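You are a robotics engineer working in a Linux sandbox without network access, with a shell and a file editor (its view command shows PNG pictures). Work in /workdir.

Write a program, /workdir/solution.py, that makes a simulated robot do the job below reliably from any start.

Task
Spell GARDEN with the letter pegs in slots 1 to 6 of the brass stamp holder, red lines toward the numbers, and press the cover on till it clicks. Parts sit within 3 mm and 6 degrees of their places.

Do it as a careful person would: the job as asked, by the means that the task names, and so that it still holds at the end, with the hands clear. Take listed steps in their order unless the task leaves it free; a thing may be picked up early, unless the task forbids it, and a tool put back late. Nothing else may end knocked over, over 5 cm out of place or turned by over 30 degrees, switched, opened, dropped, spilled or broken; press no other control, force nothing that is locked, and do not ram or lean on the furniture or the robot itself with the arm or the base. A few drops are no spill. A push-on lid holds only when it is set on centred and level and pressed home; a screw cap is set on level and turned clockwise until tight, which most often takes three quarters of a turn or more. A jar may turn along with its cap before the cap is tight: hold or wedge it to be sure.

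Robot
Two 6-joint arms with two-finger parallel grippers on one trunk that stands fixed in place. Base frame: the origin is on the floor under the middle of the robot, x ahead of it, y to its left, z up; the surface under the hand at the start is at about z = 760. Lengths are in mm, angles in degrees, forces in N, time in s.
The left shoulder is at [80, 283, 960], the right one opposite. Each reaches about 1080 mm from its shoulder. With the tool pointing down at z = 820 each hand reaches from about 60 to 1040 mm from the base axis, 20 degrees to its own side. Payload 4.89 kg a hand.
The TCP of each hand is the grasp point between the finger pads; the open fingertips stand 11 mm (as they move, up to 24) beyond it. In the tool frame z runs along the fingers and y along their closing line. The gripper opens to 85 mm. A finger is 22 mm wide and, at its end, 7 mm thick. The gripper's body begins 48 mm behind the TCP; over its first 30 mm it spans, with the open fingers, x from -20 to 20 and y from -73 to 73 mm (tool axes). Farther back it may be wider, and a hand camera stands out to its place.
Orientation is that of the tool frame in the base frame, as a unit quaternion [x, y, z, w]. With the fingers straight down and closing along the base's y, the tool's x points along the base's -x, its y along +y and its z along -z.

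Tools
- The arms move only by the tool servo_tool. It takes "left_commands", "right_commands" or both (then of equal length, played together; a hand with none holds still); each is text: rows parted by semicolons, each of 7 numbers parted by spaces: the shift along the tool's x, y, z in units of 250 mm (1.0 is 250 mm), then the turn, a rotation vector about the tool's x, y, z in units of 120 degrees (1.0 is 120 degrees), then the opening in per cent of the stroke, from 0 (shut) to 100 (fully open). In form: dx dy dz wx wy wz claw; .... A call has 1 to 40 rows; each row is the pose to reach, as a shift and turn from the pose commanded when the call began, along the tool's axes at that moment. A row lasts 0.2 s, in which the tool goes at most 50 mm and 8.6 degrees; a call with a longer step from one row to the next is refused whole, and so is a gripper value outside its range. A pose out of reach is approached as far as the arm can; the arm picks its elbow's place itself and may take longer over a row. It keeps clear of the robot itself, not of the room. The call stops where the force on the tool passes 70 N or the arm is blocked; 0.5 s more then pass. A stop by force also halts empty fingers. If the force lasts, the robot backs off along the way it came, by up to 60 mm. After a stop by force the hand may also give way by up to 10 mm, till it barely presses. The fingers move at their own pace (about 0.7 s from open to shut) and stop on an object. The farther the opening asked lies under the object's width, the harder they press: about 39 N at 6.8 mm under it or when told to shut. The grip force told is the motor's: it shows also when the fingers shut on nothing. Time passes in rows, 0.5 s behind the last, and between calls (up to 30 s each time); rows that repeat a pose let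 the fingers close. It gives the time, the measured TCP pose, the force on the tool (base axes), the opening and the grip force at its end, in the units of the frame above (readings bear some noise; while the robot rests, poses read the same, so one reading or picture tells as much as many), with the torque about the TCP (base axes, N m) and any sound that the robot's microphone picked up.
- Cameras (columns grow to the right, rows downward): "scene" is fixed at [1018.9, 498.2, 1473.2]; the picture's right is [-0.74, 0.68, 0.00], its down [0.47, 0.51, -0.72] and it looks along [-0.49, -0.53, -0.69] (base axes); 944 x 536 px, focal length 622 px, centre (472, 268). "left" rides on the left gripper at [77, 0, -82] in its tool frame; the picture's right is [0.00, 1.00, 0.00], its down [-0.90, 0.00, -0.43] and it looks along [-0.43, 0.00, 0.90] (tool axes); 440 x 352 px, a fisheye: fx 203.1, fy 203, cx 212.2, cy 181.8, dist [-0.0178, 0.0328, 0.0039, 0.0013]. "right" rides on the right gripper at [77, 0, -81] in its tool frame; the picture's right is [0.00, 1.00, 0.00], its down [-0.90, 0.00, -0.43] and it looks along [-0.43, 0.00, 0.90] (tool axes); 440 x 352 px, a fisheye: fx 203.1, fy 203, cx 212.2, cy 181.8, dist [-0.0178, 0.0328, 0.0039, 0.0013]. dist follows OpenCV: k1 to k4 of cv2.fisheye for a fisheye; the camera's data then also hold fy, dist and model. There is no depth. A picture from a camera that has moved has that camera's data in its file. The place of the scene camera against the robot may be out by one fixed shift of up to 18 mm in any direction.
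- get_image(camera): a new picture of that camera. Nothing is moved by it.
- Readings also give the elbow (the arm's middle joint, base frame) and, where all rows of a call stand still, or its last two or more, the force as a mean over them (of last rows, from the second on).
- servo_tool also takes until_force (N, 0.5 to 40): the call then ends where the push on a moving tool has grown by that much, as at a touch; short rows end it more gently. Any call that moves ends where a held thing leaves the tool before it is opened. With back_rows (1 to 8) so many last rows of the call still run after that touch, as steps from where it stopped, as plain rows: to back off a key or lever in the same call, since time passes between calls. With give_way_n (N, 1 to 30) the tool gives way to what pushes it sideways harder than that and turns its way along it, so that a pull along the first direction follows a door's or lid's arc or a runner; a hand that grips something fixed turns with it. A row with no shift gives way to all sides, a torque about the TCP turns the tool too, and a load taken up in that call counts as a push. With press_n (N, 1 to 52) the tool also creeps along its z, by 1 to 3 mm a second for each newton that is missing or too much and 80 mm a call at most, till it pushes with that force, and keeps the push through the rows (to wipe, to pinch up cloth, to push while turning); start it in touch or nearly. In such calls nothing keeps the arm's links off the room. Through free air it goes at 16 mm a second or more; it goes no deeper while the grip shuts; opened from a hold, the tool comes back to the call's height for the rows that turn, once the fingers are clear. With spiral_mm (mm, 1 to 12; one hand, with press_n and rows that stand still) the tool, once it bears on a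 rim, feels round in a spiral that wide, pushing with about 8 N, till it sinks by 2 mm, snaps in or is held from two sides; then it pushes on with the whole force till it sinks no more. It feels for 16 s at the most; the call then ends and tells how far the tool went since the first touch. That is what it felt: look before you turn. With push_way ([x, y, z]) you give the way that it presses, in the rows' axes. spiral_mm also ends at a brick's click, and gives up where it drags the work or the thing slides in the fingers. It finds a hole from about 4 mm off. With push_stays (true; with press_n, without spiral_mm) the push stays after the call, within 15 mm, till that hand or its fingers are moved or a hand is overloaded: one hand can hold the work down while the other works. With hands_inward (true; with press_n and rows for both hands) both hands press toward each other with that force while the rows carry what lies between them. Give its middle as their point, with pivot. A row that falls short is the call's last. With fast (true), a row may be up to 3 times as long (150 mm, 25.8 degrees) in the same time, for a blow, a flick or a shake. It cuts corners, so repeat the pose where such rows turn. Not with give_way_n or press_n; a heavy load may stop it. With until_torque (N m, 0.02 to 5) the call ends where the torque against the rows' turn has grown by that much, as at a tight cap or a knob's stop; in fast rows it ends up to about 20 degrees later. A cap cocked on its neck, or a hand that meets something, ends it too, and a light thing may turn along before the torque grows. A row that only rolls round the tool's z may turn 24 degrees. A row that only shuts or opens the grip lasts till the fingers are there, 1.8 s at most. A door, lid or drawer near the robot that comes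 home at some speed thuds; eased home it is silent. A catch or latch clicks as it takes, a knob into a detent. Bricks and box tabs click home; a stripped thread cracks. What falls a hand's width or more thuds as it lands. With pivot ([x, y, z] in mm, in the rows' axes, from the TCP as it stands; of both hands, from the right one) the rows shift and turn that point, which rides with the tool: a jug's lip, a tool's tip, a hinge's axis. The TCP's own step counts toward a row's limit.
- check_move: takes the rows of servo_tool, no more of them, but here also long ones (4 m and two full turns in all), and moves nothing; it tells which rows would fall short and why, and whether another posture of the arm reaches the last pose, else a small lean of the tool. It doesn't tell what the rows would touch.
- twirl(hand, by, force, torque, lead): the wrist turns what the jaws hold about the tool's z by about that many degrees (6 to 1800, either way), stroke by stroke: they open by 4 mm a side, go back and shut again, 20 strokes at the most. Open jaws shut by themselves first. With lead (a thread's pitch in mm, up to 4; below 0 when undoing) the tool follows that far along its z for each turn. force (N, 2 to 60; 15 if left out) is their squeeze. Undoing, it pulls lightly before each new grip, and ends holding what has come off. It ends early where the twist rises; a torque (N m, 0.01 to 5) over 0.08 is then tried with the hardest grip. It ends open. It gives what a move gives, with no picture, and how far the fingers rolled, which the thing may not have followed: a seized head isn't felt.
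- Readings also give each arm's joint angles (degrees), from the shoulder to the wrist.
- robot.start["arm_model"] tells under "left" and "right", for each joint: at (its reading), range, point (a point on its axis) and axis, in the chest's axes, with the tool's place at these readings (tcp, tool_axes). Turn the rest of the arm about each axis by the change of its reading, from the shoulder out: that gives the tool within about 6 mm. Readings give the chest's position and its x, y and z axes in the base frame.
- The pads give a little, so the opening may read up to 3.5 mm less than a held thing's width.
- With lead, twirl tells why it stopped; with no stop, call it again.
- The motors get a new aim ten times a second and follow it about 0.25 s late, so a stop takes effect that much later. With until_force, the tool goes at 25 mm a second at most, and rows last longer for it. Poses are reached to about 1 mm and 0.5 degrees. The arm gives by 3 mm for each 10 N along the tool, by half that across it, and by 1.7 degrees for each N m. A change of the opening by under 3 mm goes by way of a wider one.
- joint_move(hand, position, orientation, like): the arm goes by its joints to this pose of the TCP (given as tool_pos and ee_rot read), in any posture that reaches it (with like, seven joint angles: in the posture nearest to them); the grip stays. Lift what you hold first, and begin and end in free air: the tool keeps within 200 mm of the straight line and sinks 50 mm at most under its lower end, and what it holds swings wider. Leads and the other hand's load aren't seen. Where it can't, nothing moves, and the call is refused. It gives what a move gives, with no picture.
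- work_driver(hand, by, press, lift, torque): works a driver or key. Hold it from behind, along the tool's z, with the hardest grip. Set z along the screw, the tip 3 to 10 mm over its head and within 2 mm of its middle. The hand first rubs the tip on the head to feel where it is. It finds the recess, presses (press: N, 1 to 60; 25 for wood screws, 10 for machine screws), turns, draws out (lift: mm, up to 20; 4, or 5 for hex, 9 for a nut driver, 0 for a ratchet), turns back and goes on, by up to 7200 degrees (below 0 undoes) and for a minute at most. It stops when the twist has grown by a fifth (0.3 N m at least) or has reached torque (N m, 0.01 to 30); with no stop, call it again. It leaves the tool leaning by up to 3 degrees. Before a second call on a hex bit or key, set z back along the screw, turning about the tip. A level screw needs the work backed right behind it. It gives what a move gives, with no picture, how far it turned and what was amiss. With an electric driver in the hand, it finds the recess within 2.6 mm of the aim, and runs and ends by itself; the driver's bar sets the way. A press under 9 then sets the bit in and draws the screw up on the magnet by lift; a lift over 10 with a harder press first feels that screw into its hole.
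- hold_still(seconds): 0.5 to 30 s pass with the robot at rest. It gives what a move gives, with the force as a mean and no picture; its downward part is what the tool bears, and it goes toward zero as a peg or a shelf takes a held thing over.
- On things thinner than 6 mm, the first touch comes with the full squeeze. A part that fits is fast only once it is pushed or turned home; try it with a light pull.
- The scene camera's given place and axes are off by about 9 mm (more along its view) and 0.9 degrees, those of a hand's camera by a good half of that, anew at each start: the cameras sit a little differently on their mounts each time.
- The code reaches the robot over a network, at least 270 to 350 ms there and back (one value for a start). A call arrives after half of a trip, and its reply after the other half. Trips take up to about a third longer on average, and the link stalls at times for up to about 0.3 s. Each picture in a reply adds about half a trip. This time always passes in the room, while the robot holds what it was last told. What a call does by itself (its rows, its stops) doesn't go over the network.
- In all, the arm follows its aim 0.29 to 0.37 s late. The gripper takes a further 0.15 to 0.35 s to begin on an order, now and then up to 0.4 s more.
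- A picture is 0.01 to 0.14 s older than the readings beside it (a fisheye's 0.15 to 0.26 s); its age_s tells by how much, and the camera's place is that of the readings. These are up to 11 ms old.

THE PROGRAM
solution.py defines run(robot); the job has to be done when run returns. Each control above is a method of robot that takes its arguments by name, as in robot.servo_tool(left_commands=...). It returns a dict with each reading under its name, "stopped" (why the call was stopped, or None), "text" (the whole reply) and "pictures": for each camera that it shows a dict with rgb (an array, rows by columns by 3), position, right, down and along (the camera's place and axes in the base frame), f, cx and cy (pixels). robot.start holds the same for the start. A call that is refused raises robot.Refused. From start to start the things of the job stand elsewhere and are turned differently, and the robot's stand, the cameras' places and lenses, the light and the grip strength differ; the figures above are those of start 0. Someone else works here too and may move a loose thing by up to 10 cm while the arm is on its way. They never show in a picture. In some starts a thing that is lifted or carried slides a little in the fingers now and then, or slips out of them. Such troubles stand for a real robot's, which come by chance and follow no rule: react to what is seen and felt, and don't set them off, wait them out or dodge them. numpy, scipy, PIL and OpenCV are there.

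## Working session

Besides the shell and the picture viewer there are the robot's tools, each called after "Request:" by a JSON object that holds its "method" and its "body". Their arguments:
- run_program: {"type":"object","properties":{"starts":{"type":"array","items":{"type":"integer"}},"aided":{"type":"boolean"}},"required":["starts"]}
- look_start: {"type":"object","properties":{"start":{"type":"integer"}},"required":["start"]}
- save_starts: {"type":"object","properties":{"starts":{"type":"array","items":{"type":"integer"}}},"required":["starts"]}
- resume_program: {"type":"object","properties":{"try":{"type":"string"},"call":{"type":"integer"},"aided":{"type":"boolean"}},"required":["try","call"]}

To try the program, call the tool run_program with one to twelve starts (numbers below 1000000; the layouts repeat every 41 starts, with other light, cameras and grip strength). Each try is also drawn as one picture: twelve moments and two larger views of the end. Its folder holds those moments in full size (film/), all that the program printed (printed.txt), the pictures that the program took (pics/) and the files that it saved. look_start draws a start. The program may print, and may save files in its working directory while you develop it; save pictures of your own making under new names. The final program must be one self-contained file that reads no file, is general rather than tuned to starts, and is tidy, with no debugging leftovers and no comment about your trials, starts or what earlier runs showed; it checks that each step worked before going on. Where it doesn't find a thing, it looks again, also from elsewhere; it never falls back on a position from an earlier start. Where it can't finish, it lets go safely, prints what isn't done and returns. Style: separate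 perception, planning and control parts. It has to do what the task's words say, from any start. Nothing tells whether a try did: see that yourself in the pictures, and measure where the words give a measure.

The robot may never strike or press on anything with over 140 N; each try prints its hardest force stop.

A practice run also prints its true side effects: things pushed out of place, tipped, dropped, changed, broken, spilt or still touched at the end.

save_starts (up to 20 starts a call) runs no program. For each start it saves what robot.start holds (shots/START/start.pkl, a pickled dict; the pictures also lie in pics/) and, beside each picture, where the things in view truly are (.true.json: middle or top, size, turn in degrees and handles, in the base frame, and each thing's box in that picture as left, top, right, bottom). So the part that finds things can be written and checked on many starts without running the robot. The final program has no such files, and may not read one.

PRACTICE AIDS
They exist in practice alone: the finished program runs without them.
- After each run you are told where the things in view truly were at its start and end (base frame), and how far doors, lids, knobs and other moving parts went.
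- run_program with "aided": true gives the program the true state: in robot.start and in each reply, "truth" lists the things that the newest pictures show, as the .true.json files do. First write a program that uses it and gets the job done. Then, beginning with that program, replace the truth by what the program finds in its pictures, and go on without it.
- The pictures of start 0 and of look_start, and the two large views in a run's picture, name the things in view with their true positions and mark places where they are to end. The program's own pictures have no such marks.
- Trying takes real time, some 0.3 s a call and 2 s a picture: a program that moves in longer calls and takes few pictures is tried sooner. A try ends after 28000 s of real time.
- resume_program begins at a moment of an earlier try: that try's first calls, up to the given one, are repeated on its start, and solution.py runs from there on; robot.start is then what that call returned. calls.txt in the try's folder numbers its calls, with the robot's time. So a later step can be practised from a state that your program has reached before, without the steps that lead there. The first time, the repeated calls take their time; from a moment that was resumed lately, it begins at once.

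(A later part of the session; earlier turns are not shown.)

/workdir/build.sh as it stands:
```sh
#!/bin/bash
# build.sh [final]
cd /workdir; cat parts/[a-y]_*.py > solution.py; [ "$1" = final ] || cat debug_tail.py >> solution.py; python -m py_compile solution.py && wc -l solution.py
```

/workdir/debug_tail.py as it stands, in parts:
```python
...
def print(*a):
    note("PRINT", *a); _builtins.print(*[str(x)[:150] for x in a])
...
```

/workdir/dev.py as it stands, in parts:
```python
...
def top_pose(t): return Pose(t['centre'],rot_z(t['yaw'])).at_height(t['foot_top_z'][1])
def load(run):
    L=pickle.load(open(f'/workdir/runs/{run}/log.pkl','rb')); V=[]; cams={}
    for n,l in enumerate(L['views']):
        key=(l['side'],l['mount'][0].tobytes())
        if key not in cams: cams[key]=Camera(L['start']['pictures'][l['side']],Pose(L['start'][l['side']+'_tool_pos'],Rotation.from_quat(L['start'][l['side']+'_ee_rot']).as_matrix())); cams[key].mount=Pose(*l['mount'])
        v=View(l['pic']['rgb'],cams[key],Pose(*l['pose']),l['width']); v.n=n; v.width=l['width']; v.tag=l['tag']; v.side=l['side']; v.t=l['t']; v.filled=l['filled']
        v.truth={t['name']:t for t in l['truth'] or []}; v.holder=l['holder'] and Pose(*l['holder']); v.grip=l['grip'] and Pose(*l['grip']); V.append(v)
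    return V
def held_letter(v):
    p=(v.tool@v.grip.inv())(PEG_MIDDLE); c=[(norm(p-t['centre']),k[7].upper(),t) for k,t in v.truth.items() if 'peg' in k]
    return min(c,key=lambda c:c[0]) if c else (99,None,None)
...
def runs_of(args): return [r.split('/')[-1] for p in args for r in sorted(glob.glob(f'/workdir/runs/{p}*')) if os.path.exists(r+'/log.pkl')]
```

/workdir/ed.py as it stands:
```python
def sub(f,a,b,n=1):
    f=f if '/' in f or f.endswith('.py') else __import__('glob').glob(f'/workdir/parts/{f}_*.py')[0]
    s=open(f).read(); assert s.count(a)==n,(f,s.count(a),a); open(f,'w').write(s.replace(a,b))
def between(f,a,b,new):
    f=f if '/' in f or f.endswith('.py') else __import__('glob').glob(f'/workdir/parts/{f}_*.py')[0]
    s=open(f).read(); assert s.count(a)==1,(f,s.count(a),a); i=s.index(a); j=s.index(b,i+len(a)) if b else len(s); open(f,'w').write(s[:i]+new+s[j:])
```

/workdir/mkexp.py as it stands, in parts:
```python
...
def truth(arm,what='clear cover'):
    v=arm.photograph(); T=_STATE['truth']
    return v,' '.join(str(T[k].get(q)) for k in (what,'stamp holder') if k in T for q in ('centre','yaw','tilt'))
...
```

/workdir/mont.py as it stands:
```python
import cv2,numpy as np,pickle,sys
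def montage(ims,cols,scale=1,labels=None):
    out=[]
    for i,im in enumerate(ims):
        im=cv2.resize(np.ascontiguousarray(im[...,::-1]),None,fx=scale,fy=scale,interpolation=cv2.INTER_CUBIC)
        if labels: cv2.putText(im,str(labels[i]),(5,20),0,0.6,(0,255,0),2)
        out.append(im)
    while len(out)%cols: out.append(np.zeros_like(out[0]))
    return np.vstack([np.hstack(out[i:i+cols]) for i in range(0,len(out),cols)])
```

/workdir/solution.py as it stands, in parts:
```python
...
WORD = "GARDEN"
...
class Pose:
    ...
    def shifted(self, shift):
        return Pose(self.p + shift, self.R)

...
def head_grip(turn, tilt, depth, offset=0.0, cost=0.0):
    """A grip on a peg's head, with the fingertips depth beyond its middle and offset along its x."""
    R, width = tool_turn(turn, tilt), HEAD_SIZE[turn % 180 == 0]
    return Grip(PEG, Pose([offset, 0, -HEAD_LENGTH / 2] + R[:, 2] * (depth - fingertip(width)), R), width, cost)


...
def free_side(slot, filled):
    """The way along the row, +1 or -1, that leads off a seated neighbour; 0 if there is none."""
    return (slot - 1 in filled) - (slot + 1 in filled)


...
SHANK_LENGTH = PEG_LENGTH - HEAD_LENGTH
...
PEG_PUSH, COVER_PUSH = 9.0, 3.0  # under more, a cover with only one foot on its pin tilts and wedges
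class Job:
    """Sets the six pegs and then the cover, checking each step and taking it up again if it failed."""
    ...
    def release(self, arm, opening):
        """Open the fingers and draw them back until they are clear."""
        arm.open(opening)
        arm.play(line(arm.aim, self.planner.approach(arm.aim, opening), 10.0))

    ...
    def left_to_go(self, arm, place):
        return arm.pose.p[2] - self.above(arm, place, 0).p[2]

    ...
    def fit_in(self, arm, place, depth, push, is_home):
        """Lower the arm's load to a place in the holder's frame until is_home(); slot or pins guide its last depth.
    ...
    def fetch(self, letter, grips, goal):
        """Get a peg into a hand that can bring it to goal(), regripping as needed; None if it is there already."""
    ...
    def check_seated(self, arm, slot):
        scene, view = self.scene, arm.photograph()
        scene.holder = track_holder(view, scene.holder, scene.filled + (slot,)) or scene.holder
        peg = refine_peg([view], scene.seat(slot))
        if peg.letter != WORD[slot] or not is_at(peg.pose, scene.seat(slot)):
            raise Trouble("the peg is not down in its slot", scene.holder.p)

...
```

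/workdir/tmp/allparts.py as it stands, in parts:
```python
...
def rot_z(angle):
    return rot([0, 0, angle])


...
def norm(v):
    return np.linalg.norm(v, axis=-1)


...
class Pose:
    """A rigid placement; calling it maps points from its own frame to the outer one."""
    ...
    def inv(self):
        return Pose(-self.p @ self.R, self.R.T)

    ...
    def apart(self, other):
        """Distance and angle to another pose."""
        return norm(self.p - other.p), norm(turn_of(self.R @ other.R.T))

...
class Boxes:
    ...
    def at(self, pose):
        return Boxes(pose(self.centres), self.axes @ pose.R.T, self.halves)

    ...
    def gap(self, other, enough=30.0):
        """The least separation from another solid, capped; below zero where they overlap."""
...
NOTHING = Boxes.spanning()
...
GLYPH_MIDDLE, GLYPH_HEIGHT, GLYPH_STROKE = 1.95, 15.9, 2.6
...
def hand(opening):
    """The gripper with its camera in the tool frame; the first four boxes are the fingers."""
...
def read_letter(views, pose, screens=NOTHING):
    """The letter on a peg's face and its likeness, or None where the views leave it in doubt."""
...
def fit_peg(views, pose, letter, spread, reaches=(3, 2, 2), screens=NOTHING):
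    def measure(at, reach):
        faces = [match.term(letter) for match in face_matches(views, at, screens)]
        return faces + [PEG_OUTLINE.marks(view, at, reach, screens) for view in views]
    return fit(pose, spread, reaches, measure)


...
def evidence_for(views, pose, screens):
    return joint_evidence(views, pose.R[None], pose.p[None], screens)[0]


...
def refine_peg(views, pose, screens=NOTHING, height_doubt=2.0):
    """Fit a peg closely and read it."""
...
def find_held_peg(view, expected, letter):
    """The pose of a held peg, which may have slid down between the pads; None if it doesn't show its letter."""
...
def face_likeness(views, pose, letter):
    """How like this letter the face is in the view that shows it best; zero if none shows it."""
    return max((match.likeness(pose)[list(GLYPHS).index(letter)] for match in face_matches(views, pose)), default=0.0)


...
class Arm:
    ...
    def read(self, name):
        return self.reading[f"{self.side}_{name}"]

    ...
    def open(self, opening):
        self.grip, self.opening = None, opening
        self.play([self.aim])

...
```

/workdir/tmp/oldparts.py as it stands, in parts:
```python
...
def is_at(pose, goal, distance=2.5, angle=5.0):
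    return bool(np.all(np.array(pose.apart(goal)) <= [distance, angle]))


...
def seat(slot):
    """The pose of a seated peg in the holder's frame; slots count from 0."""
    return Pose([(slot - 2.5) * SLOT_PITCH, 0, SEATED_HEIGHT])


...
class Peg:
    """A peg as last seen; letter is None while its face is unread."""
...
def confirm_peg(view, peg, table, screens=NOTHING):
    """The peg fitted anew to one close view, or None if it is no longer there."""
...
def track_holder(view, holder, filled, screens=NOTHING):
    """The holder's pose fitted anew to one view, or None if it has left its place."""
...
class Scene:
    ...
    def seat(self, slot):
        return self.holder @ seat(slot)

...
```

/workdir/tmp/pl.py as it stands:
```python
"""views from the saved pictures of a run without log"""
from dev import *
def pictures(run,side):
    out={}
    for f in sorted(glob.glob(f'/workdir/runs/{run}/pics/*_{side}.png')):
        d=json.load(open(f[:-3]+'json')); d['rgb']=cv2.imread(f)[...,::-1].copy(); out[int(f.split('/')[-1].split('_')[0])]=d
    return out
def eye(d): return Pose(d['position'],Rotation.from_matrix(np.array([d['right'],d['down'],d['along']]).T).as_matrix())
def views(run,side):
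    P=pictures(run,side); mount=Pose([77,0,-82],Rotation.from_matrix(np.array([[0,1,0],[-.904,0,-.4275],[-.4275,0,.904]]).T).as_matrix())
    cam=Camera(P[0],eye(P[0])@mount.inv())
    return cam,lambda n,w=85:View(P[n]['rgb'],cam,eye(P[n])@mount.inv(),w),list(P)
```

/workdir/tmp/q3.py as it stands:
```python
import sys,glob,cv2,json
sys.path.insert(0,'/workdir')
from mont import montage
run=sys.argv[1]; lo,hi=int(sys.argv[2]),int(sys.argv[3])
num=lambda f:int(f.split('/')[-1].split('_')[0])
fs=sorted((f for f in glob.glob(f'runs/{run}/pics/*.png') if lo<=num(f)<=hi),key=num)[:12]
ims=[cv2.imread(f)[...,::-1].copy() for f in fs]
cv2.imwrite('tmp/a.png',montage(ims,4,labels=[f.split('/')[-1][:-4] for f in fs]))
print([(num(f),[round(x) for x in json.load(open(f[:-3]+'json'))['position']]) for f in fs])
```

View /workdir/tmp/a.png

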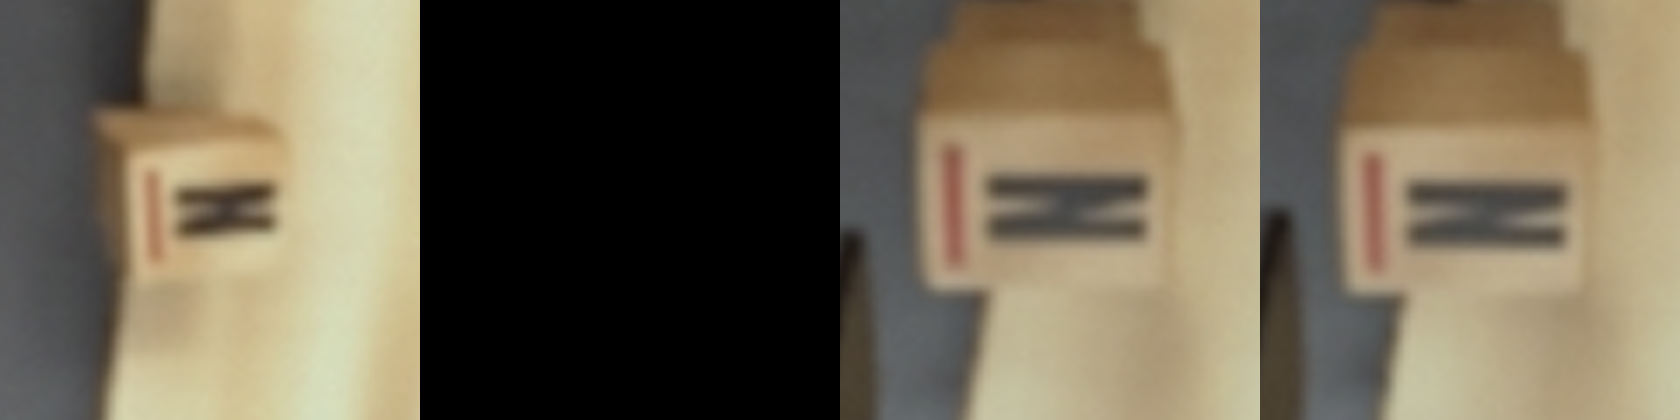

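```bash
cd /workdir && sed -n 133,200p parts/e_pegs.py; grep -n "def gap" -A22 parts/a_geometry.py; grep -l "not as it was read" runs/0[3-6]*/printed.txt | tr '\n' ' '; grep -h -B1 "not as it was read" runs/0[3-6]*/notes.txt | grep confirm_peg | cut -c1-150; python - <<'E'
import glob,json
num=lambda f:int(f.split('/')[-1].split('_')[0])
fs=sorted(glob.glob('runs/059_start3053/pics/*.json'),key=num)
print([(num(f),f.split('_')[-1][0],[round(x) for x in json.load(open(f))['position']]) for f in fs[28:]])
E
```

```text
def peg_evidence(view, R, p, screens):
    """How well a view bears out each of many peg poses (above zero for, below against), and its say in that."""
    R, p = np.float32(R), np.float32(p)
    eye = np.einsum("ni,nij->nj", np.float32(view.eye.p) - p, R)
    solid = PEG.grown(-0.4)

    def placed(points):
        return np.float32(points) @ R.transpose(0, 2, 1) + p[:, None]

    def probe(points):
        pixels = view.project(placed(points))
        cues = sample(view.cues, pixels)
        hidden = solid.hide(eye[:, None], points) | screens.hide(view.eye.p, placed(points))
        return pixels, cues, (cues[..., 3] > 0.9) & ~hidden

    def mean(values, seen):
        return (values * seen).sum(1) / (seen.sum(1) + 1e-3)

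    pixels, _, seen = probe(EDGE_PROBES.reshape(-1, 3))
    pixels, seen = pixels.reshape(len(p), -1, 3, 2), seen.reshape(len(p), -1, 3)
    along = pixels[:, :, 2] - pixels[:, :, 0]
    slopes = (sample(view.slopes, pixels) * seen[..., None]).sum(2) / (seen.sum(2)[..., None] + 1e-3)
    steep = norm(slopes[..., 0::2] * unit(along)[..., 1:] - slopes[..., 1::2] * unit(along)[..., :1])
    edges = mean(steep / (steep + 0.05) - 0.4, seen.sum(2) * norm(along))
    _, cues, seen = probe(WOOD_PROBES)
    wood = mean(cues[..., 0] - 1, seen)
    _, cues, seen = probe(RIM_PROBES)
    rim = mean(cues[..., 1] - 0.1, seen) * (R[:, 2, 2] < 0.9)
    facing = unit(eye - PEG_MIDDLE)[:, 2]
    _, cues, seen = probe(FOOT_PROBES)
    foot = mean(cues[..., 1] - 0.6, seen) * ramp(-facing, 0.1, 0.45)
    _, cues, seen = probe(FACE_POINTS[PRINT_CHOICE])
    face = (standard(cues[..., 2]) @ PRINT_LOOK - 0.5) * ramp(seen.mean(1), 0.7, 0.9)
    _, cues, seen = probe(LINE_PROBES)
    face = (face + 0.3 * mean(cues[..., 1] - 0.2, seen)) * ramp(facing, 0.15, 0.5)
    unscreened = 1 - screens.hide(view.eye.p, placed(solid.corners.reshape(-1, 3))).mean(1)
    return np.maximum(3 * edges + 2 * wood + 0.5 * rim + 1.5 * foot + 2 * face, -0.5), unscreened ** 4


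def joint_evidence(views, R, p, screens):
    evidence, say = np.swapaxes([peg_evidence(view, R, p, screens) for view in views], 0, 1)
    return (evidence * say).sum(0) / np.maximum(say.sum(0), 0.5)


def evidence_for(views, pose, screens):
    return joint_evidence(views, pose.R[None], pose.p[None], screens)[0]


def neighbours(pegs, point):
    """Those pegs that are near enough to a point to screen a peg there."""
    return sum((peg.solid for peg in pegs if norm((peg.middle - point)[:2]) < 75), NOTHING)


def patches(view, mask, table, least_area, most_area):
    """The patches of a mask that cover so many square mm of a peg, each as (grain, view, middle pixel)."""
    _, _, stats, middles = cv2.connectedComponentsWithStats(np.uint8(mask & (view.open_field > 0.9)))
    spots = []
    for area, pixel in zip(stats[1:, cv2.CC_STAT_AREA], middles[1:]):
        grain = view.grain(view.meet(pixel, table + 25))
        if area >= 4 and least_area < area * grain ** 2 < most_area and grain < 1.8:
            spots.append((grain, view, pixel))
    return spots


def red_spots(view, table):
    """What may be the red line or the red foot of a peg."""
    return patches(view, (view.cues[..., 1] > 0.35) & (view.rgb[..., 0] - view.rgb[..., 2] > 20), table, 6, 700)
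128:    def gap(self, other, enough=30.0):
129-        """The least separation from another solid, capped; below zero where they overlap."""
130-        offsets = other.centres - self.centres[:, None]
131-        i, j = np.nonzero(norm(offsets) < norm(self.halves)[:, None] + norm(other.halves) + enough)
132-        a, b = self.axes[i], other.axes[j]
133-        ways = np.concatenate([a, b, unit(np.cross(a[:, :, None], b[:, None]).reshape(-1, 9, 3))], 1)
134-        extents = np.concatenate([a * self.halves[i, :, None], b * other.halves[j, :, None]], 1)
135-        gaps = np.abs(ways @ offsets[i, j, :, None])[..., 0] - np.abs(ways @ extents.transpose(0, 2, 1)).sum(2)
136-        return np.where(norm(ways) > 0.9, gaps, -np.inf).max(1).min(initial=enough)
137-
138-    def hold(self, point):
139-        return (np.abs(self.axes @ (point - self.centres)[..., None])[..., 0] < self.halves).all(1).any()
140-
141-    def hide(self, eye, points):
142-        """For each point: does the solid lie between it and the eye?"""
143-        ways = points - eye
144-        hidden = np.zeros(ways.shape[:-1], bool)
145-        for centre, axes, half in zip(self.centres, self.axes, self.halves):
146-            enter, leave = 0.0, 1.0
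147-            for axis, extent in zip(axes, half):
148-                speed = 1 / (ways @ axis + 1e-9)
149-                middle, span = (centre - eye) @ axis * speed, extent * np.abs(speed)
150-                enter, leave = np.maximum(enter, middle - span), np.minimum(leave, middle + span)
runs/030_start109/printed.txt runs/050_start3009/printed.txt runs/051_start3016/printed.txt runs/058_start3044/printed.txt runs/059_start3055/printed.txt runs/060_start3055/printed.txt  468.3    < confirm_peg Peg(N mid [638.09 -57.64 779.02] yaw 53.0 z[0. 0. 1.] like 0.98 ev 1.83) cpu 0.1
 543.1    < confirm_peg Peg(N mid [ 591.39 -270.42  786.49] yaw -172.2 z[0. 0. 1.] like 0.95 ev 0.32) cpu 0.2
[(73, 'l', [582, 13, 898]), (76, 'l', [624, 103, 941]), (78, 'l', [677, 24, 899]), (82, 'l', [869, 598, 893]), (84, 'l', [930, 530, 893]), (89, 'l', [617, 190, 903]), (100, 'l', [580, 72, 910]), (102, 'l', [621, 161, 940]), (105, 'l', [671, 80, 910]), (107, 'l', [631, -1, 881]), (119, 'r', [567, -190, 923]), (125, 'r', [672, -63, 950]), (127, 'r', [673, -63, 916]), (131, 'r', [673, -64, 906]), (136, 'r', [662, -65, 919]), (139, 'r', [557, -112, 1003]), (141, 'r', [678, -52, 1007]), (144, 'r', [558, 8, 1008]), (146, 'r', [569, -52, 1009]), (148, 'r', [577, 138, 924]), (154, 'r', [690, -76, 951]), (156, 'r', [691, -76, 916]), (162, 'r', [689, -76, 923]), (165, 'r', [556, -252, 924]), (171, 'r', [710, -85, 950]), (173, 'r', [711, -83, 916]), (179, 'r', [711, -83, 923]), (181, 'r', [533, 139, 925]), (185, 'r', [731, -92, 951]), (187, 'r', [732, -91, 915]), (193, 'r', [731, -92, 923]), (196, 'r', [556, 38, 923]), (202, 'r', [752, -101, 950]), (204, 'r', [752, -100, 916]), (209, 'r', [753, -100, 924]), (213, 'r', [632, -227, 924]), (218, 'r', [772, -107, 950]), (220, 'r', [772, -107, 914]), (226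, 'r', [771, -108, 924]), (229, 'r', [639, -70, 947]), (231, 'r', [689, -370, 950]), (233, 'r', [692, -469, 937]), (235, 'r', [758, -328, 962]), (237, 'r', [767, -412, 951]), (241, 'r', [784, -292, 925]), (245, 'r', [673, 12, 971]), (248, 'r', [674, 13, 935]), (251, 'r', [673, 13, 928])]
```

```bash
cd /workdir && python tmp/q3.py 059_start3053 119 148
```

```text
[(119, [567, -190, 923]), (125, [672, -63, 950]), (127, [673, -63, 916]), (131, [673, -64, 906]), (136, [662, -65, 919]), (139, [557, -112, 1003]), (141, [678, -52, 1007]), (144, [558, 8, 1008]), (146, [569, -52, 1009]), (148, [577, 138, 924])]
```

View /workdir/tmp/a.png

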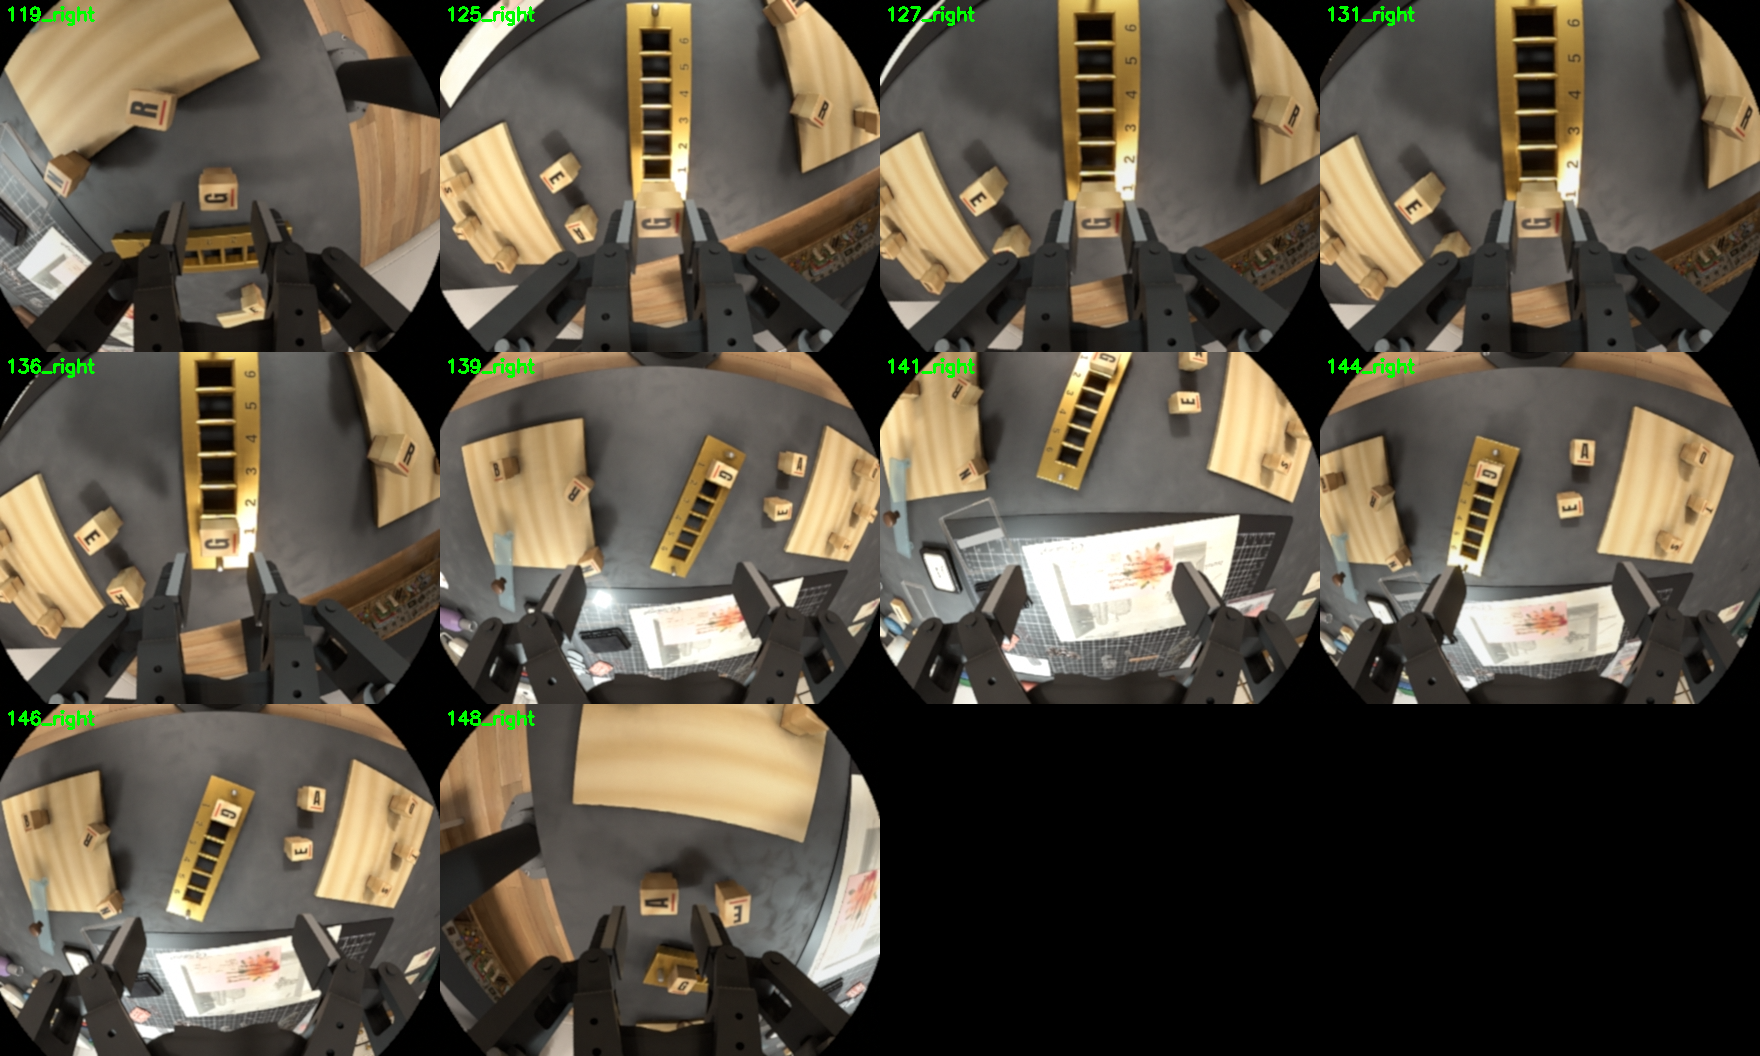

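```bash
cd /workdir && cat > tmp/e1.py <<'E'
from ed import sub
sub('b','''GLYPH_MIDDLE, GLYPH_HEIGHT, GLYPH_STROKE = 1.95, 15.9, 2.6
''','''GLYPH_MIDDLE, GLYPH_HEIGHT, GLYPH_STROKE = 1.95, 15.9, 2.6
REVERSIBLE = ("N", "S")  # these look the same when turned half round about their own middle
''')
sub('e','''    options = [Pose(pose.p, pose.R @ rot_z(turn)) for turn in (0, 180)]
    pose = max(options, key=lambda option: read_letter(views, option, screens)[1])
    pose = fit_peg(views, pose, read_letter(views, pose, screens)[0], spread, (2, 2), screens)
    return''','''    pose = max((pose, pose @ HALF_TURN), key=lambda option: read_letter(views, option, screens)[1])
    pose = fit_peg(views, pose, read_letter(views, pose, screens)[0], spread, (2, 2), screens)
    letter = read_letter(views, pose, screens)[0]
    if letter in REVERSIBLE:
        twin = fit_peg(views, pose @ Pose([0, 2 * GLYPH_MIDDLE, 0]) @ HALF_TURN, letter, spread, (2, 2), screens)
        pose = max((pose, twin), key=lambda option: evidence_for(views, option, screens))
    return''')
sub('e','''    """Fit a peg closely and read it."""''','''    """Fit a peg closely and read it; its edges and red line tell which way up a reversible letter stands."""''')
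sub('e','''        if face_likeness([view], pose, letter) > 0.6:''','''        if face_likeness([view], pose, letter) > max(0.6, face_likeness([view], pose @ HALF_TURN, letter)):''')
sub('e','''FACE_STEP = 0.75
''','''HALF_TURN = Pose(R=rot_z(180))
FACE_STEP = 0.75
''')
sub('f','''                                for play in (7, 12))
            if room < least_room:''','''                                for play in (7, 12))
            room = min(room, hand(grip.width - 6)[:2].at(tool).gap(obstacles) + 1)  # the pads shut on nothing else
            if room < least_room:''')
E
PYTHONPATH=.:tmp:$PYTHONPATH python tmp/e1.py && cat > tmp/r4.py <<'E'
"""N/S direction from perturbed starts, old against new, on logged close looks; and the held-peg check"""
from dev import *
import allparts as A, importlib.util
open('tmp/oldparts.py','w').write(open('tmp/solution_057.py').read())
import oldparts as O
rng=np.random.default_rng(1); res={'old':[0,0,0],'new':[0,0,0]}; held=[]
t0=time.time()
for run in runs_of(['055','056','060','047','032']):
    V=load(run)
    for v in V:
        if v.tag.endswith('pick_peg'):
            for k,t in v.truth.items():
                if k in('letter n peg','letter s peg') and t.get('tilt',0)<2 and t['foot_top_z'][1]-t['foot_top_z'][0]>35 and norm((np.array(t['centre'])-v.tool.p)[:2])<(25 if k[7]=='n' else 90):
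                    P=top_pose(t); base=refine_peg([v],P,NOTHING,0.0)
                    if not base.letter or base.pose.apart(P)[1]>10: print('skip',run,v.n,k,base.letter,base.pose.apart(P)); continue
                    for d in ([0,3.2,0],[0,-3.2,0],[2,4,0],[0,0,0]):
                        for flip in (0,180):
                            S=base.pose@Pose(d,rot_z(flip+2))
                            for name,f in (('old',O.refine_peg),('new',refine_peg)):
                                g=f([v],S,NOTHING,0.0); a=base.pose.apart(g.pose)
                                i=2 if not g.letter else 0 if a[1]<10 and a[0]<2 else 1
                                res[name][i]+=1
                                if name=='new' and i==1: print('BAD',run,v.n,k,d,flip,np.round(a,1),g.letter,round(g.likeness,2),round(g.evidence,2),round(base.evidence,2))
        if v.grip and v.tag.endswith('measure_load') and 'set_letter' in v.tag:
            dist,L,_=held_letter(v)
            if dist<12:
                e=v.tool@v.grip.inv(); p=O.find_held_peg(v,e,L)
                if p: held.append((face_likeness([v],p,L)-face_likeness([v],p@HALF_TURN,L),L,run,v.n))
    if time.time()-t0>330: print('stopped at',run); break
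print('right, wrong, unread',res); print(len(held),sorted(held)[:6])
E
PYTHONPATH=.:tmp:$PYTHONPATH python tmp/r4.py
```

```text
skip 055_start157 107 letter s peg None (np.float64(2.4384040160328615), np.float64(2.1064635927456896))
skip 056_start160 25 letter s peg None (np.float64(3.1603813515678016), np.float64(0.44164761091427046))
skip 056_start162 29 letter s peg None (np.float64(2.853661333858344), np.float64(0.46910487138599527))
skip 056_start163 29 letter s peg None (np.float64(1.1092390850851186), np.float64(4.124803320330043))
skip 056_start163 90 letter s peg None (np.float64(0.0), np.float64(0.0))
skip 047_start141 25 letter s peg None (np.float64(2.482459208942245), np.float64(1.7993479511665025))
BAD 047_start143 87 letter s peg [0, -3.2, 0] 0 [  3.8 180. ] S 0.93 0.5 1.2
BAD 047_start144 62 letter n peg [0, -3.2, 0] 180 [2.1 0.1] N 0.88 0.76 1.65
skip 047_start146 25 letter s peg None (np.float64(1.218431626713832), np.float64(1.3343624143615316))
BAD 032_start127 57 letter n peg [0, -3.2, 0] 180 [2.1 1.3] N 0.86 1.09 2.15
skip 032_start129 51 letter s peg None (np.float64(1.0169418271362936), np.float64(0.08462313195776217))
skip 032_start130 30 letter s peg None (np.float64(0.12853693020698584), np.float64(0.3386962901443847))
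BAD 032_start130 46 letter n peg [0, -3.2, 0] 180 [2.1 1. ] N 0.86 0.23 1.21
skip 032_start133 52 letter s peg None (np.float64(0.8348798064456581), np.float64(1.997400740029328))
right, wrong, unread {'old': [258, 373, 153], 'new': [627, 4, 153]}
531 [(np.float64(0.1428712985415277), 'N', '056_start158', 60), (np.float64(0.1550061824545912), 'N', '055_start154', 86), (np.float64(0.16456113735828126), 'N', '056_start160', 70), (np.float64(0.16641018126248297), 'N', '056_start160', 69), (np.float64(0.1684839235958826), 'N', '047_start139', 72), (np.float64(0.1702725481120353), 'N', '047_start139', 71)]
```

```bash
cd /workdir && cat > tmp/r5.py <<'E'
from dev import *
import oldparts as O
bad=0;n=0;m=[]
for run in runs_of(['055','056','060','047','032','031']):
    for v in load(run):
        if v.tag.endswith('check_seated') and tuple(v.filled)==(0,1,2,3,4):
            h=track_holder(v,v.holder,(0,1,2,3,4,5)) or v.holder; s=h@seat(5)
            a,b=O.refine_peg([v],s),refine_peg([v],s); n+=1
            m.append(b.evidence-evidence_for([v],b.pose@Pose([0,2*GLYPH_MIDDLE,0])@HALF_TURN,NOTHING))
            if not is_at(b.pose,s) or not is_at(a.pose,s): print(run,v.n,np.round(a.pose.apart(s),1),np.round(b.pose.apart(s),1))
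print(n,np.round(sorted(m)[:8],2))
exec(open('tmp/r2.py').read().split("rel=")[0])
v=R(281,34); p=refine_peg([v],hr@seat(5)); print('wrongly seated N:',p.pose.apart(hr@seat(5)))
for n in (267,269):
    v=R(n,38); p=confirm_peg(v,Peg(Pose([590.2,-271.1,802.8],rot_z(7.5)),'N'),hr.p[2]-20); print(n,p.pose.p,p.pose.yaw,p.likeness)
E
PYTHONPATH=.:tmp:$PYTHONPATH python tmp/r5.py; tail -25 debug_tail.py; cat buildd.sh
```

```text
53 [0.69 0.74 0.79 0.82 0.83 0.84 0.86 0.87]
left [632.15   3.44 779.3 ] -179.5893516850791 0.8787878787878788
right [630.87   3.86 779.02] -179.54358974775246 0.8585858585858586
wrongly seated N: (np.float64(0.2885958022299885), np.float64(179.92028182471938))
267 [ 590.92 -274.66  804.02] 7.894077521031768 0.9874903620131085
269 [ 590.94 -274.66  804.02] 8.141938476558574 0.989638654330262
class _Proxy:
    def __init__(self, robot): self.robot, self.start, self.Refused = robot, robot.start, robot.Refused
    def __getattr__(self, name):
        def call(**k):
            r = getattr(self.robot, name)(**k); _STATE["t"] = r.get("time") or _STATE["t"]
            _LOG["calls"].append((name, k, r))
            if name == "get_image": _STATE["pic"] = r["pictures"][k["camera"]]; _STATE["seen"] = r.get("truth")
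            for t in r.get("truth") or []:
                t = {"yaw": 0, "tilt": 0, "foot_top_z": 0, "centre": [0, 0, 0], **t}
                old = _STATE["truth"].get(t["name"]); _STATE["truth"][t["name"]] = t
                if old and (norm(np.array(old["centre"]) - t["centre"]) > 1.5 or abs(wrap(old["yaw"] - t["yaw"])) > 1.5 or old["tilt"] != t["tilt"]):
                    note("    TRUE", t["name"], t["centre"], "yaw", t["yaw"], "tilt", t["tilt"], t["foot_top_z"])
            return r
        return call
_init = Job.__init__
def _job_init(self, robot): _init(self, robot); _STATE["job"] = self
Job.__init__ = _job_init
_run = run
def run(robot):
    _LOG["start"] = dict(robot.start); t0 = _time.time()
    try: _run(_Proxy(robot))
    except BaseException: note(_tb.format_exc()); raise
    finally:
        note("END real %.0f cpu %.0f" % (_time.time() - t0, _time.process_time()))
        if type(robot).__name__ != "Replay": _pickle.dump(_LOG, open("log.pkl", "wb"))
#!/bin/bash
# buildd.sh PEG_DROPS COVER_DROPS
cd /workdir; ./build.sh >/dev/null; sed "s/__N__/$1/; s/__C__/$2/" faults2.py >> solution.py; python -m py_compile solution.py && wc -l solution.py
```

```bash
cd /workdir && ./build.sh && cat >> solution.py <<'E'

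_flipped = set()
_set_letter = Job.set_letter
def set_letter(self, slot):
    if slot not in (2, 5) or slot in _flipped: return _set_letter(self, slot)
    scene = self.scene; side = free_side(slot, scene.filled)
    grips = [head_grip(0, 0, 2, -2.0 * side), head_grip(180, 0, 2, -2.0 * side, cost=1.0)]
    arm = self.fetch(WORD[slot], grips, lambda: scene.seat(slot) @ HALF_TURN)
    place = seat(slot).shifted([0.6 * side, 0, 0]) @ HALF_TURN
    self.fit_in(arm, place, SHANK_LENGTH, PEG_PUSH, lambda: self.left_to_go(arm, place) < SHANK_LENGTH - 6)
    _flipped.add(slot); print("SEATED WRONG WAY ON PURPOSE", slot)
    self.release(arm, arm.grip.width + 8); self.check_seated(arm, slot)
Job.set_letter = set_letter
E
python -m py_compile solution.py
```

```text
2133 solution.py
```

Request:
{"method": "run_program", "body": {"starts": [3055,3035,3027,3043], "aided": true}}

```text
start 3055: the program ran to its end; ended at 859 s after 327 calls; force stops 0; side effects: none; picture: runs/061_start3055/film.png
truly, at the start (base frame, mm): stamp holder middle [632.0, 7.0, 777.0], turned -179.0 degrees; letter g peg middle [481.0, 311.0, 770.0], turned -178.0 degrees; letter a peg middle [722.0, 394.0, 773.0], turned -7.0 degrees; letter r peg middle [756.0, -226.0, 773.0], turned -90.0 degrees; letter d peg middle [537.0, 190.0, 786.0], turned 156.0 degrees; letter e peg middle [663.0, 192.0, 786.0], turned 179.0 degrees; letter n peg middle [591.0, -274.0, 786.0], turned 7.0 degrees; clear cover middle [650.0, -142.0, 789.0], turned 99.0 degrees; letter b peg middle [557.0, -175.0, 786.0], turned 91.0 degrees; second letter board middle [612.0, -177.0, 764.0], turned -92.0 degrees; letter t peg middle [618.0, 300.0, 786.0], turned -16.0 degrees; letter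 s peg middle [674.0, 256.0, 786.0], turned 165.0 degrees; first letter board middle [618.0, 268.0, 764.0], turned -100.0 degrees; square acrylic block middle [802.0, -122.0, 770.0], turned -77.0 degrees; long lettering stamp middle [802.0, -122.0, 764.0], turned 103.0 degrees; ink pad lid middle [864.0, -228.0, 766.0], turned -4.0 degrees
truly, at the end (base frame, mm): stamp holder middle [632.0, 7.0, 777.0], turned -180.0 degrees; letter g peg middle [687.0, 5.0, 779.0], turned -179.0 degrees; letter a peg middle [665.0, 4.0, 779.0], turned -180.0 degrees; letter r peg middle [643.0, 4.0, 779.0], turned -180.0 degrees; letter d peg middle [621.0, 4.0, 779.0], turned -179.0 degrees; letter e peg middle [599.0, 4.0, 779.0], turned -179.0 degrees; letter n peg middle [577.0, 4.0, 779.0], turned -180.0 degrees; clear cover middle [632.0, 4.0, 805.0], turned -180.0 degrees; letter t peg middle [618.0, 300.0, 786.0], turned -16.0 degrees; first letter board middle [618.0, 268.0, 764.0], turned -100.0 degrees; white tag middle [790.0, -560.0, 760.0], turned -96.0 degrees; letter s peg middle [674.0, 256.0, 786.0], turned 165.0 degrees; letter b peg middle [557.0, -175.0, 786.0], turned 91.0 degrees; second letter board middle [612.0, -177.0, 764.0], turned -92.0 degrees; heat tool switch middle [910.0, -571.0, 820.0], slid to 0.0 (shut 0.0, open 12.0)
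truly, parts that move: heat tool switch slides from 0 (shut) to 12 (open) mm: 0 at the start, 0 to 0 on the way, 0 at the end
set_letter: the left hand lost what it held
SEATED WRONG WAY ON PURPOSE 2
set_letter: the peg is not down in its slot
SEATED WRONG WAY ON PURPOSE 5
set_letter: the peg is not down in its slot
set_letter: the peg is not where it was
GARDEN is set and the cover has clicked on.

start 3035: the program ran to its end; ended at 633 s after 259 calls; force stops 0; side effects: none; picture: runs/061_start3035/film.png
truly, at the start (base frame, mm): stamp holder middle [626.0, 8.0, 777.0], turned 173.0 degrees; letter g peg middle [587.0, 297.0, 786.0], turned 111.0 degrees; letter a peg middle [548.0, 264.0, 786.0], turned -88.0 degrees; letter r peg middle [537.0, -250.0, 786.0], turned -9.0 degrees; letter d peg middle [551.0, 146.0, 786.0], turned 0.0 degrees; letter e peg middle [677.0, 303.0, 786.0], turned 103.0 degrees; letter n peg middle [725.0, -266.0, 786.0], turned -143.0 degrees; clear cover middle [597.0, -353.0, 789.0], turned 156.0 degrees; letter t peg middle [621.0, 234.0, 786.0], turned -1.0 degrees; letter b peg middle [575.0, -240.0, 786.0], turned 93.0 degrees; first letter board middle [628.0, 203.0, 764.0], turned -85.0 degrees; letter s peg middle [686.0, 205.0, 786.0], turned 180.0 degrees; second letter board middle [630.0, -240.0, 764.0], turned -90.0 degrees; square acrylic block middle [802.0, -172.0, 770.0], turned -77.0 degrees; long lettering stamp middle [802.0, -172.0, 764.0], turned 103.0 degrees
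truly, at the end (base frame, mm): stamp holder middle [554.0, 27.0, 777.0], turned 173.0 degrees; letter g peg middle [608.0, 17.0, 779.0], turned 173.0 degrees; letter a peg middle [586.0, 20.0, 779.0], turned 173.0 degrees; letter r peg middle [564.0, 23.0, 779.0], turned 173.0 degrees; letter d peg middle [542.0, 25.0, 779.0], turned 173.0 degrees; letter e peg middle [520.0, 27.0, 779.0], turned 173.0 degrees; letter n peg middle [498.0, 30.0, 779.0], turned 174.0 degrees; clear cover middle [553.0, 24.0, 805.0], turned 173.0 degrees; letter b peg middle [575.0, -240.0, 786.0], turned 93.0 degrees; white tag middle [790.0, -610.0, 760.0], turned -96.0 degrees; letter t peg middle [621.0, 234.0, 786.0], turned -1.0 degrees; second letter board middle [630.0, -240.0, 764.0], turned -90.0 degrees; first letter board middle [628.0, 203.0, 764.0], turned -85.0 degrees; letter s peg middle [686.0, 205.0, 786.0], turned 180.0 degrees
truly, parts that move: heat tool switch slides from 0 (shut) to 12 (open) mm: 0 at the start, 0 to 0 on the way, 0 at the end
SEATED WRONG WAY ON PURPOSE 2
set_letter: the peg is not down in its slot
SEATED WRONG WAY ON PURPOSE 5
set_letter: the peg is not down in its slot
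set_letter: the peg is not where it was
GARDEN is set and the cover has clicked on.

start 3027: the program ran to its end; ended at 660 s after 258 calls; force stops 0; side effects: none; picture: runs/061_start3027/film.png
truly, at the start (base frame, mm): stamp holder middle [675.0, 147.0, 777.0], turned -83.0 degrees; letter g peg middle [578.0, 276.0, 786.0], turned 108.0 degrees; letter a peg middle [589.0, 343.0, 786.0], turned 131.0 degrees; letter r peg middle [575.0, 6.0, 786.0], turned -97.0 degrees; letter d peg middle [729.0, 457.0, 786.0], turned -160.0 degrees; letter e peg middle [656.0, 287.0, 786.0], turned -179.0 degrees; letter n peg middle [728.0, -118.0, 786.0], turned 146.0 degrees; clear cover middle [568.0, -203.0, 789.0], turned 123.0 degrees; letter b peg middle [575.0, -90.0, 786.0], turned 93.0 degrees; letter t peg middle [626.0, 402.0, 786.0], turned -10.0 degrees; first letter board middle [629.0, 370.0, 764.0], turned -94.0 degrees; second letter board middle [630.0, -90.0, 764.0], turned -90.0 degrees; letter s peg middle [687.0, 364.0, 786.0], turned 171.0 degrees; square acrylic block middle [802.0, -22.0, 770.0], turned -77.0 degrees; long lettering stamp middle [802.0, -22.0, 764.0], turned 103.0 degrees; ink pad lid middle [864.0, -128.0, 766.0], turned -4.0 degrees
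truly, at the end (base frame, mm): stamp holder middle [675.0, 147.0, 777.0], turned -83.0 degrees; letter g peg middle [672.0, 202.0, 779.0], turned -83.0 degrees; letter a peg middle [675.0, 180.0, 779.0], turned -84.0 degrees; letter r peg middle [677.0, 158.0, 779.0], turned -83.0 degrees; letter d peg middle [680.0, 136.0, 779.0], turned -83.0 degrees; letter e peg middle [682.0, 115.0, 779.0], turned -84.0 degrees; letter n peg middle [685.0, 93.0, 779.0], turned -83.0 degrees; clear cover middle [678.0, 148.0, 805.0], turned -84.0 degrees; letter t peg middle [626.0, 402.0, 786.0], turned -10.0 degrees; first letter board middle [629.0, 370.0, 764.0], turned -94.0 degrees; letter s peg middle [687.0, 364.0, 786.0], turned 171.0 degrees; white tag middle [790.0, -460.0, 760.0], turned -96.0 degrees; heat tool switch middle [910.0, -471.0, 820.0], slid to 0.0 (shut 0.0, open 12.0)
truly, parts that move: heat tool switch slides from 0 (shut) to 12 (open) mm: 0 at the start, 0 to 0 on the way, 0 at the end
SEATED WRONG WAY ON PURPOSE 2
set_letter: the peg is not down in its slot
SEATED WRONG WAY ON PURPOSE 5
set_letter: the peg is not down in its slot
GARDEN is set and the cover has clicked on.

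start 3043: the program ran to its end; ended at 707 s after 270 calls; force stops 0; side effects: none; picture: runs/061_start3043/film.png
truly, at the start (base frame, mm): stamp holder middle [632.0, 140.0, 777.0], turned 13.0 degrees; letter g peg middle [608.0, 326.0, 786.0], turned 77.0 degrees; letter a peg middle [547.0, 430.0, 786.0], turned -19.0 degrees; letter r peg middle [515.0, -41.0, 786.0], turned 99.0 degrees; letter d peg middle [622.0, 362.0, 786.0], turned 0.0 degrees; letter e peg middle [650.0, 445.0, 786.0], turned -120.0 degrees; letter n peg middle [670.0, -21.0, 786.0], turned 108.0 degrees; clear cover middle [657.0, -148.0, 789.0], turned 116.0 degrees; letter b peg middle [559.0, -106.0, 786.0], turned 94.0 degrees; letter t peg middle [633.0, 408.0, 786.0], turned -19.0 degrees; second letter board middle [614.0, -105.0, 764.0], turned -89.0 degrees; first letter board middle [631.0, 376.0, 764.0], turned -103.0 degrees; letter s peg middle [687.0, 361.0, 786.0], turned 162.0 degrees; square acrylic block middle [802.0, -21.0, 770.0], turned -77.0 degrees; long lettering stamp middle [802.0, -21.0, 764.0], turned 103.0 degrees; ink pad lid middle [864.0, -128.0, 766.0], turned -4.0 degrees
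truly, at the end (base frame, mm): stamp holder middle [632.0, 140.0, 777.0], turned 13.0 degrees; letter g peg middle [578.0, 131.0, 779.0], turned 13.0 degrees; letter a peg middle [600.0, 136.0, 779.0], turned 13.0 degrees; letter r peg middle [621.0, 141.0, 779.0], turned 13.0 degrees; letter d peg middle [643.0, 146.0, 779.0], turned 13.0 degrees; letter e peg middle [664.0, 150.0, 779.0], turned 13.0 degrees; letter n peg middle [686.0, 156.0, 779.0], turned 13.0 degrees; clear cover middle [632.0, 143.0, 805.0], turned -167.0 degrees; letter t peg middle [633.0, 408.0, 786.0], turned -19.0 degrees; first letter board middle [631.0, 376.0, 764.0], turned -103.0 degrees; letter s peg middle [687.0, 361.0, 786.0], turned 162.0 degrees; white tag middle [790.0, -460.0, 760.0], turned -96.0 degrees; heat tool switch middle [910.0, -471.0, 820.0], slid to 0.0 (shut 0.0, open 12.0)
truly, parts that move: heat tool switch slides from 0 (shut) to 12 (open) mm: 0 at the start, 0 to 0 on the way, 0 at the end
SEATED WRONG WAY ON PURPOSE 2
set_letter: the peg is not down in its slot
SEATED WRONG WAY ON PURPOSE 5
set_letter: the peg is not down in its slot
set_cover: the right hand lost what it held
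GARDEN is set and the cover has clicked on.
```

```bash
cd /workdir && grep -n -B6 -A3 "TRUE stamp holder" runs/061_start3035/notes.txt | cut -c1-170 | head -40; for r in runs/061*; do echo $r; grep -A26 "not down in its slot" $r/notes.txt | grep -E "Pickup|TRUE" | cut -c1-130 | head -6; done; ./build.sh final; awk 'length>120' solution.py; diff tmp/solution_057.py solution.py; cp solution.py tmp/solution_062.py; cp -r parts tmp/parts_062
```

```text
4-   5.7     < letters_seated {} cpu 0.0
5-   5.7     < letters_seated {} cpu 0.0
6-   5.7    < find_holder <[628.12   6.35 780.  ] yaw 172.9 z[0. 0. 1.]> cpu 0.3
7-   8.3   view1 left first_survey/calibrate/look [643.2   6.8 904.2]
8-  10.8   view2 left first_survey/calibrate/look [644.8 135.7 906.6]
9-  13.8   view3 left first_survey/calibrate/look [ 641.4 -123.9  906.4]
10:  17.1       TRUE stamp holder [555.0, 27.0, 777.0] yaw 173.0 tilt 0 [760.0, 795.0]
11-  17.1   view4 left first_survey/calibrate/look [686.9   6.8 832.9]
12-  21.1   view5 left first_survey/calibrate/look [614.9   5.8 881.3]
13-  26.6   view6 left first_survey/calibrate/look [632.9 -27.9 843.6]
runs/061_start3027
 242.2   < regrip [Pickup(left w26 open 38 cost 4.6 <[-13.5    0.    14.39] yaw 180.0 z[ 0.5   0.   -0.87]>) _] cpu 0.4
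            Pickup(left w26 open 38 cost 4.6 <[-13.5    0.    14.39] yaw 180.0 z[ 0.5   0.   -0.87]>)]
 264.9        TRUE letter r peg [601.0, 118.0, 840.0] yaw 96.0 tilt 0 [821.0, 858.0]
 269.9        TRUE letter r peg [600.0, 118.0, 779.0] yaw 96.0 tilt 0 [760.0, 797.0]
 416.1   < regrip [Pickup(left w26 open 38 cost 4.5 <[-13.5    0.    14.39] yaw -0.0 z[ 0.5  -0.   -0.87]>) _] cpu 0.3
            Pickup(left w26 open 38 cost 4.5 <[-13.5    0.    14.39] yaw -0.0 z[ 0.5  -0.   -0.87]>)]
runs/061_start3035
 268.0   < regrip [Pickup(left w26 open 38 cost 4.3 <[-13.5    0.    14.39] yaw 180.0 z[ 0.5   0.   -0.87]>) _] cpu 0.4
            Pickup(left w26 open 38 cost 4.3 <[-13.5    0.    14.39] yaw 180.0 z[ 0.5   0.   -0.87]>)]
 286.7         TRUE letter r peg [565.0, 22.0, 780.0] yaw -7.0 tilt 1 [761.0, 798.0]
 455.8   < regrip [Pickup(left w26 open 38 cost 4.4 <[-13.5    0.    14.39] yaw 180.0 z[ 0.5   0.   -0.87]>) _] cpu 0.4
            Pickup(left w26 open 38 cost 4.4 <[-13.5    0.    14.39] yaw 180.0 z[ 0.5   0.   -0.87]>)]
runs/061_start3043
 264.9   < regrip [Pickup(left w26 open 38 cost 4.4 <[-13.5    0.    14.39] yaw 180.0 z[ 0.5   0.   -0.87]>) _] cpu 0.4
            Pickup(left w26 open 38 cost 4.4 <[-13.5    0.    14.39] yaw 180.0 z[ 0.5   0.   -0.87]>)]
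 288.5         TRUE letter r peg [621.0, 141.0, 780.0] yaw -167.0 tilt 1 [761.0, 799.0]
 292.3        TRUE letter r peg [603.0, 40.0, 839.0] yaw -166.0 tilt 1 [820.0, 858.0]
 297.4        TRUE letter r peg [603.0, 40.0, 779.0] yaw -166.0 tilt 1 [760.0, 798.0]
 299.0        TRUE letter r peg [603.0, 40.0, 778.0] yaw -167.0 tilt 0 [760.0, 797.0]
runs/061_start3055
 533.5   < regrip [Pickup(left w26 open 38 cost 4.6 <[-13.5    0.    14.39] yaw -0.0 z[ 0.5  -0.   -0.87]>) _] cpu 0.4
            Pickup(left w26 open 38 cost 4.6 <[-13.5    0.    14.39] yaw -0.0 z[ 0.5  -0.   -0.87]>)]
 562.4        TRUE letter r peg [599.0, 81.0, 839.0] yaw 1.0 tilt 0 [821.0, 858.0]
 567.1        TRUE letter r peg [600.0, 80.0, 779.0] yaw 1.0 tilt 2 [760.0, 798.0]
 568.8        TRUE letter r peg [600.0, 80.0, 778.0] yaw 1.0 tilt 0 [760.0, 797.0]
 703.3   < regrip [Pickup(left w26 open 38 cost 5.0 <[-13.5    0.    14.39] yaw 180.0 z[ 0.5   0.   -0.87]>) _] cpu 0.3
2051 solution.py
173a174
> REVERSIBLE = ("N", "S")  # these look the same when turned half round about their own middle
714a716
> HALF_TURN = Pose(R=rot_z(180))
940c942
<     """Fit a peg closely and read it."""
---
>     """Fit a peg closely and read it; its edges and red line tell which way up a reversible letter stands."""
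946,947c948
<     options = [Pose(pose.p, pose.R @ rot_z(turn)) for turn in (0, 180)]
<     pose = max(options, key=lambda option: read_letter(views, option, screens)[1])
---
>     pose = max((pose, pose @ HALF_TURN), key=lambda option: read_letter(views, option, screens)[1])
948a950,953
>     letter = read_letter(views, pose, screens)[0]
>     if letter in REVERSIBLE:
>         twin = fit_peg(views, pose @ Pose([0, 2 * GLYPH_MIDDLE, 0]) @ HALF_TURN, letter, spread, (2, 2), screens)
>         pose = max((pose, twin), key=lambda option: evidence_for(views, option, screens))
999c1004
<         if face_likeness([view], pose, letter) > 0.6:
---
>         if face_likeness([view], pose, letter) > max(0.6, face_likeness([view], pose @ HALF_TURN, letter)):
1295a1301
>             room = min(room, hand(grip.width - 6)[:2].at(tool).gap(obstacles) + 1)  # the pads shut on nothing else
```

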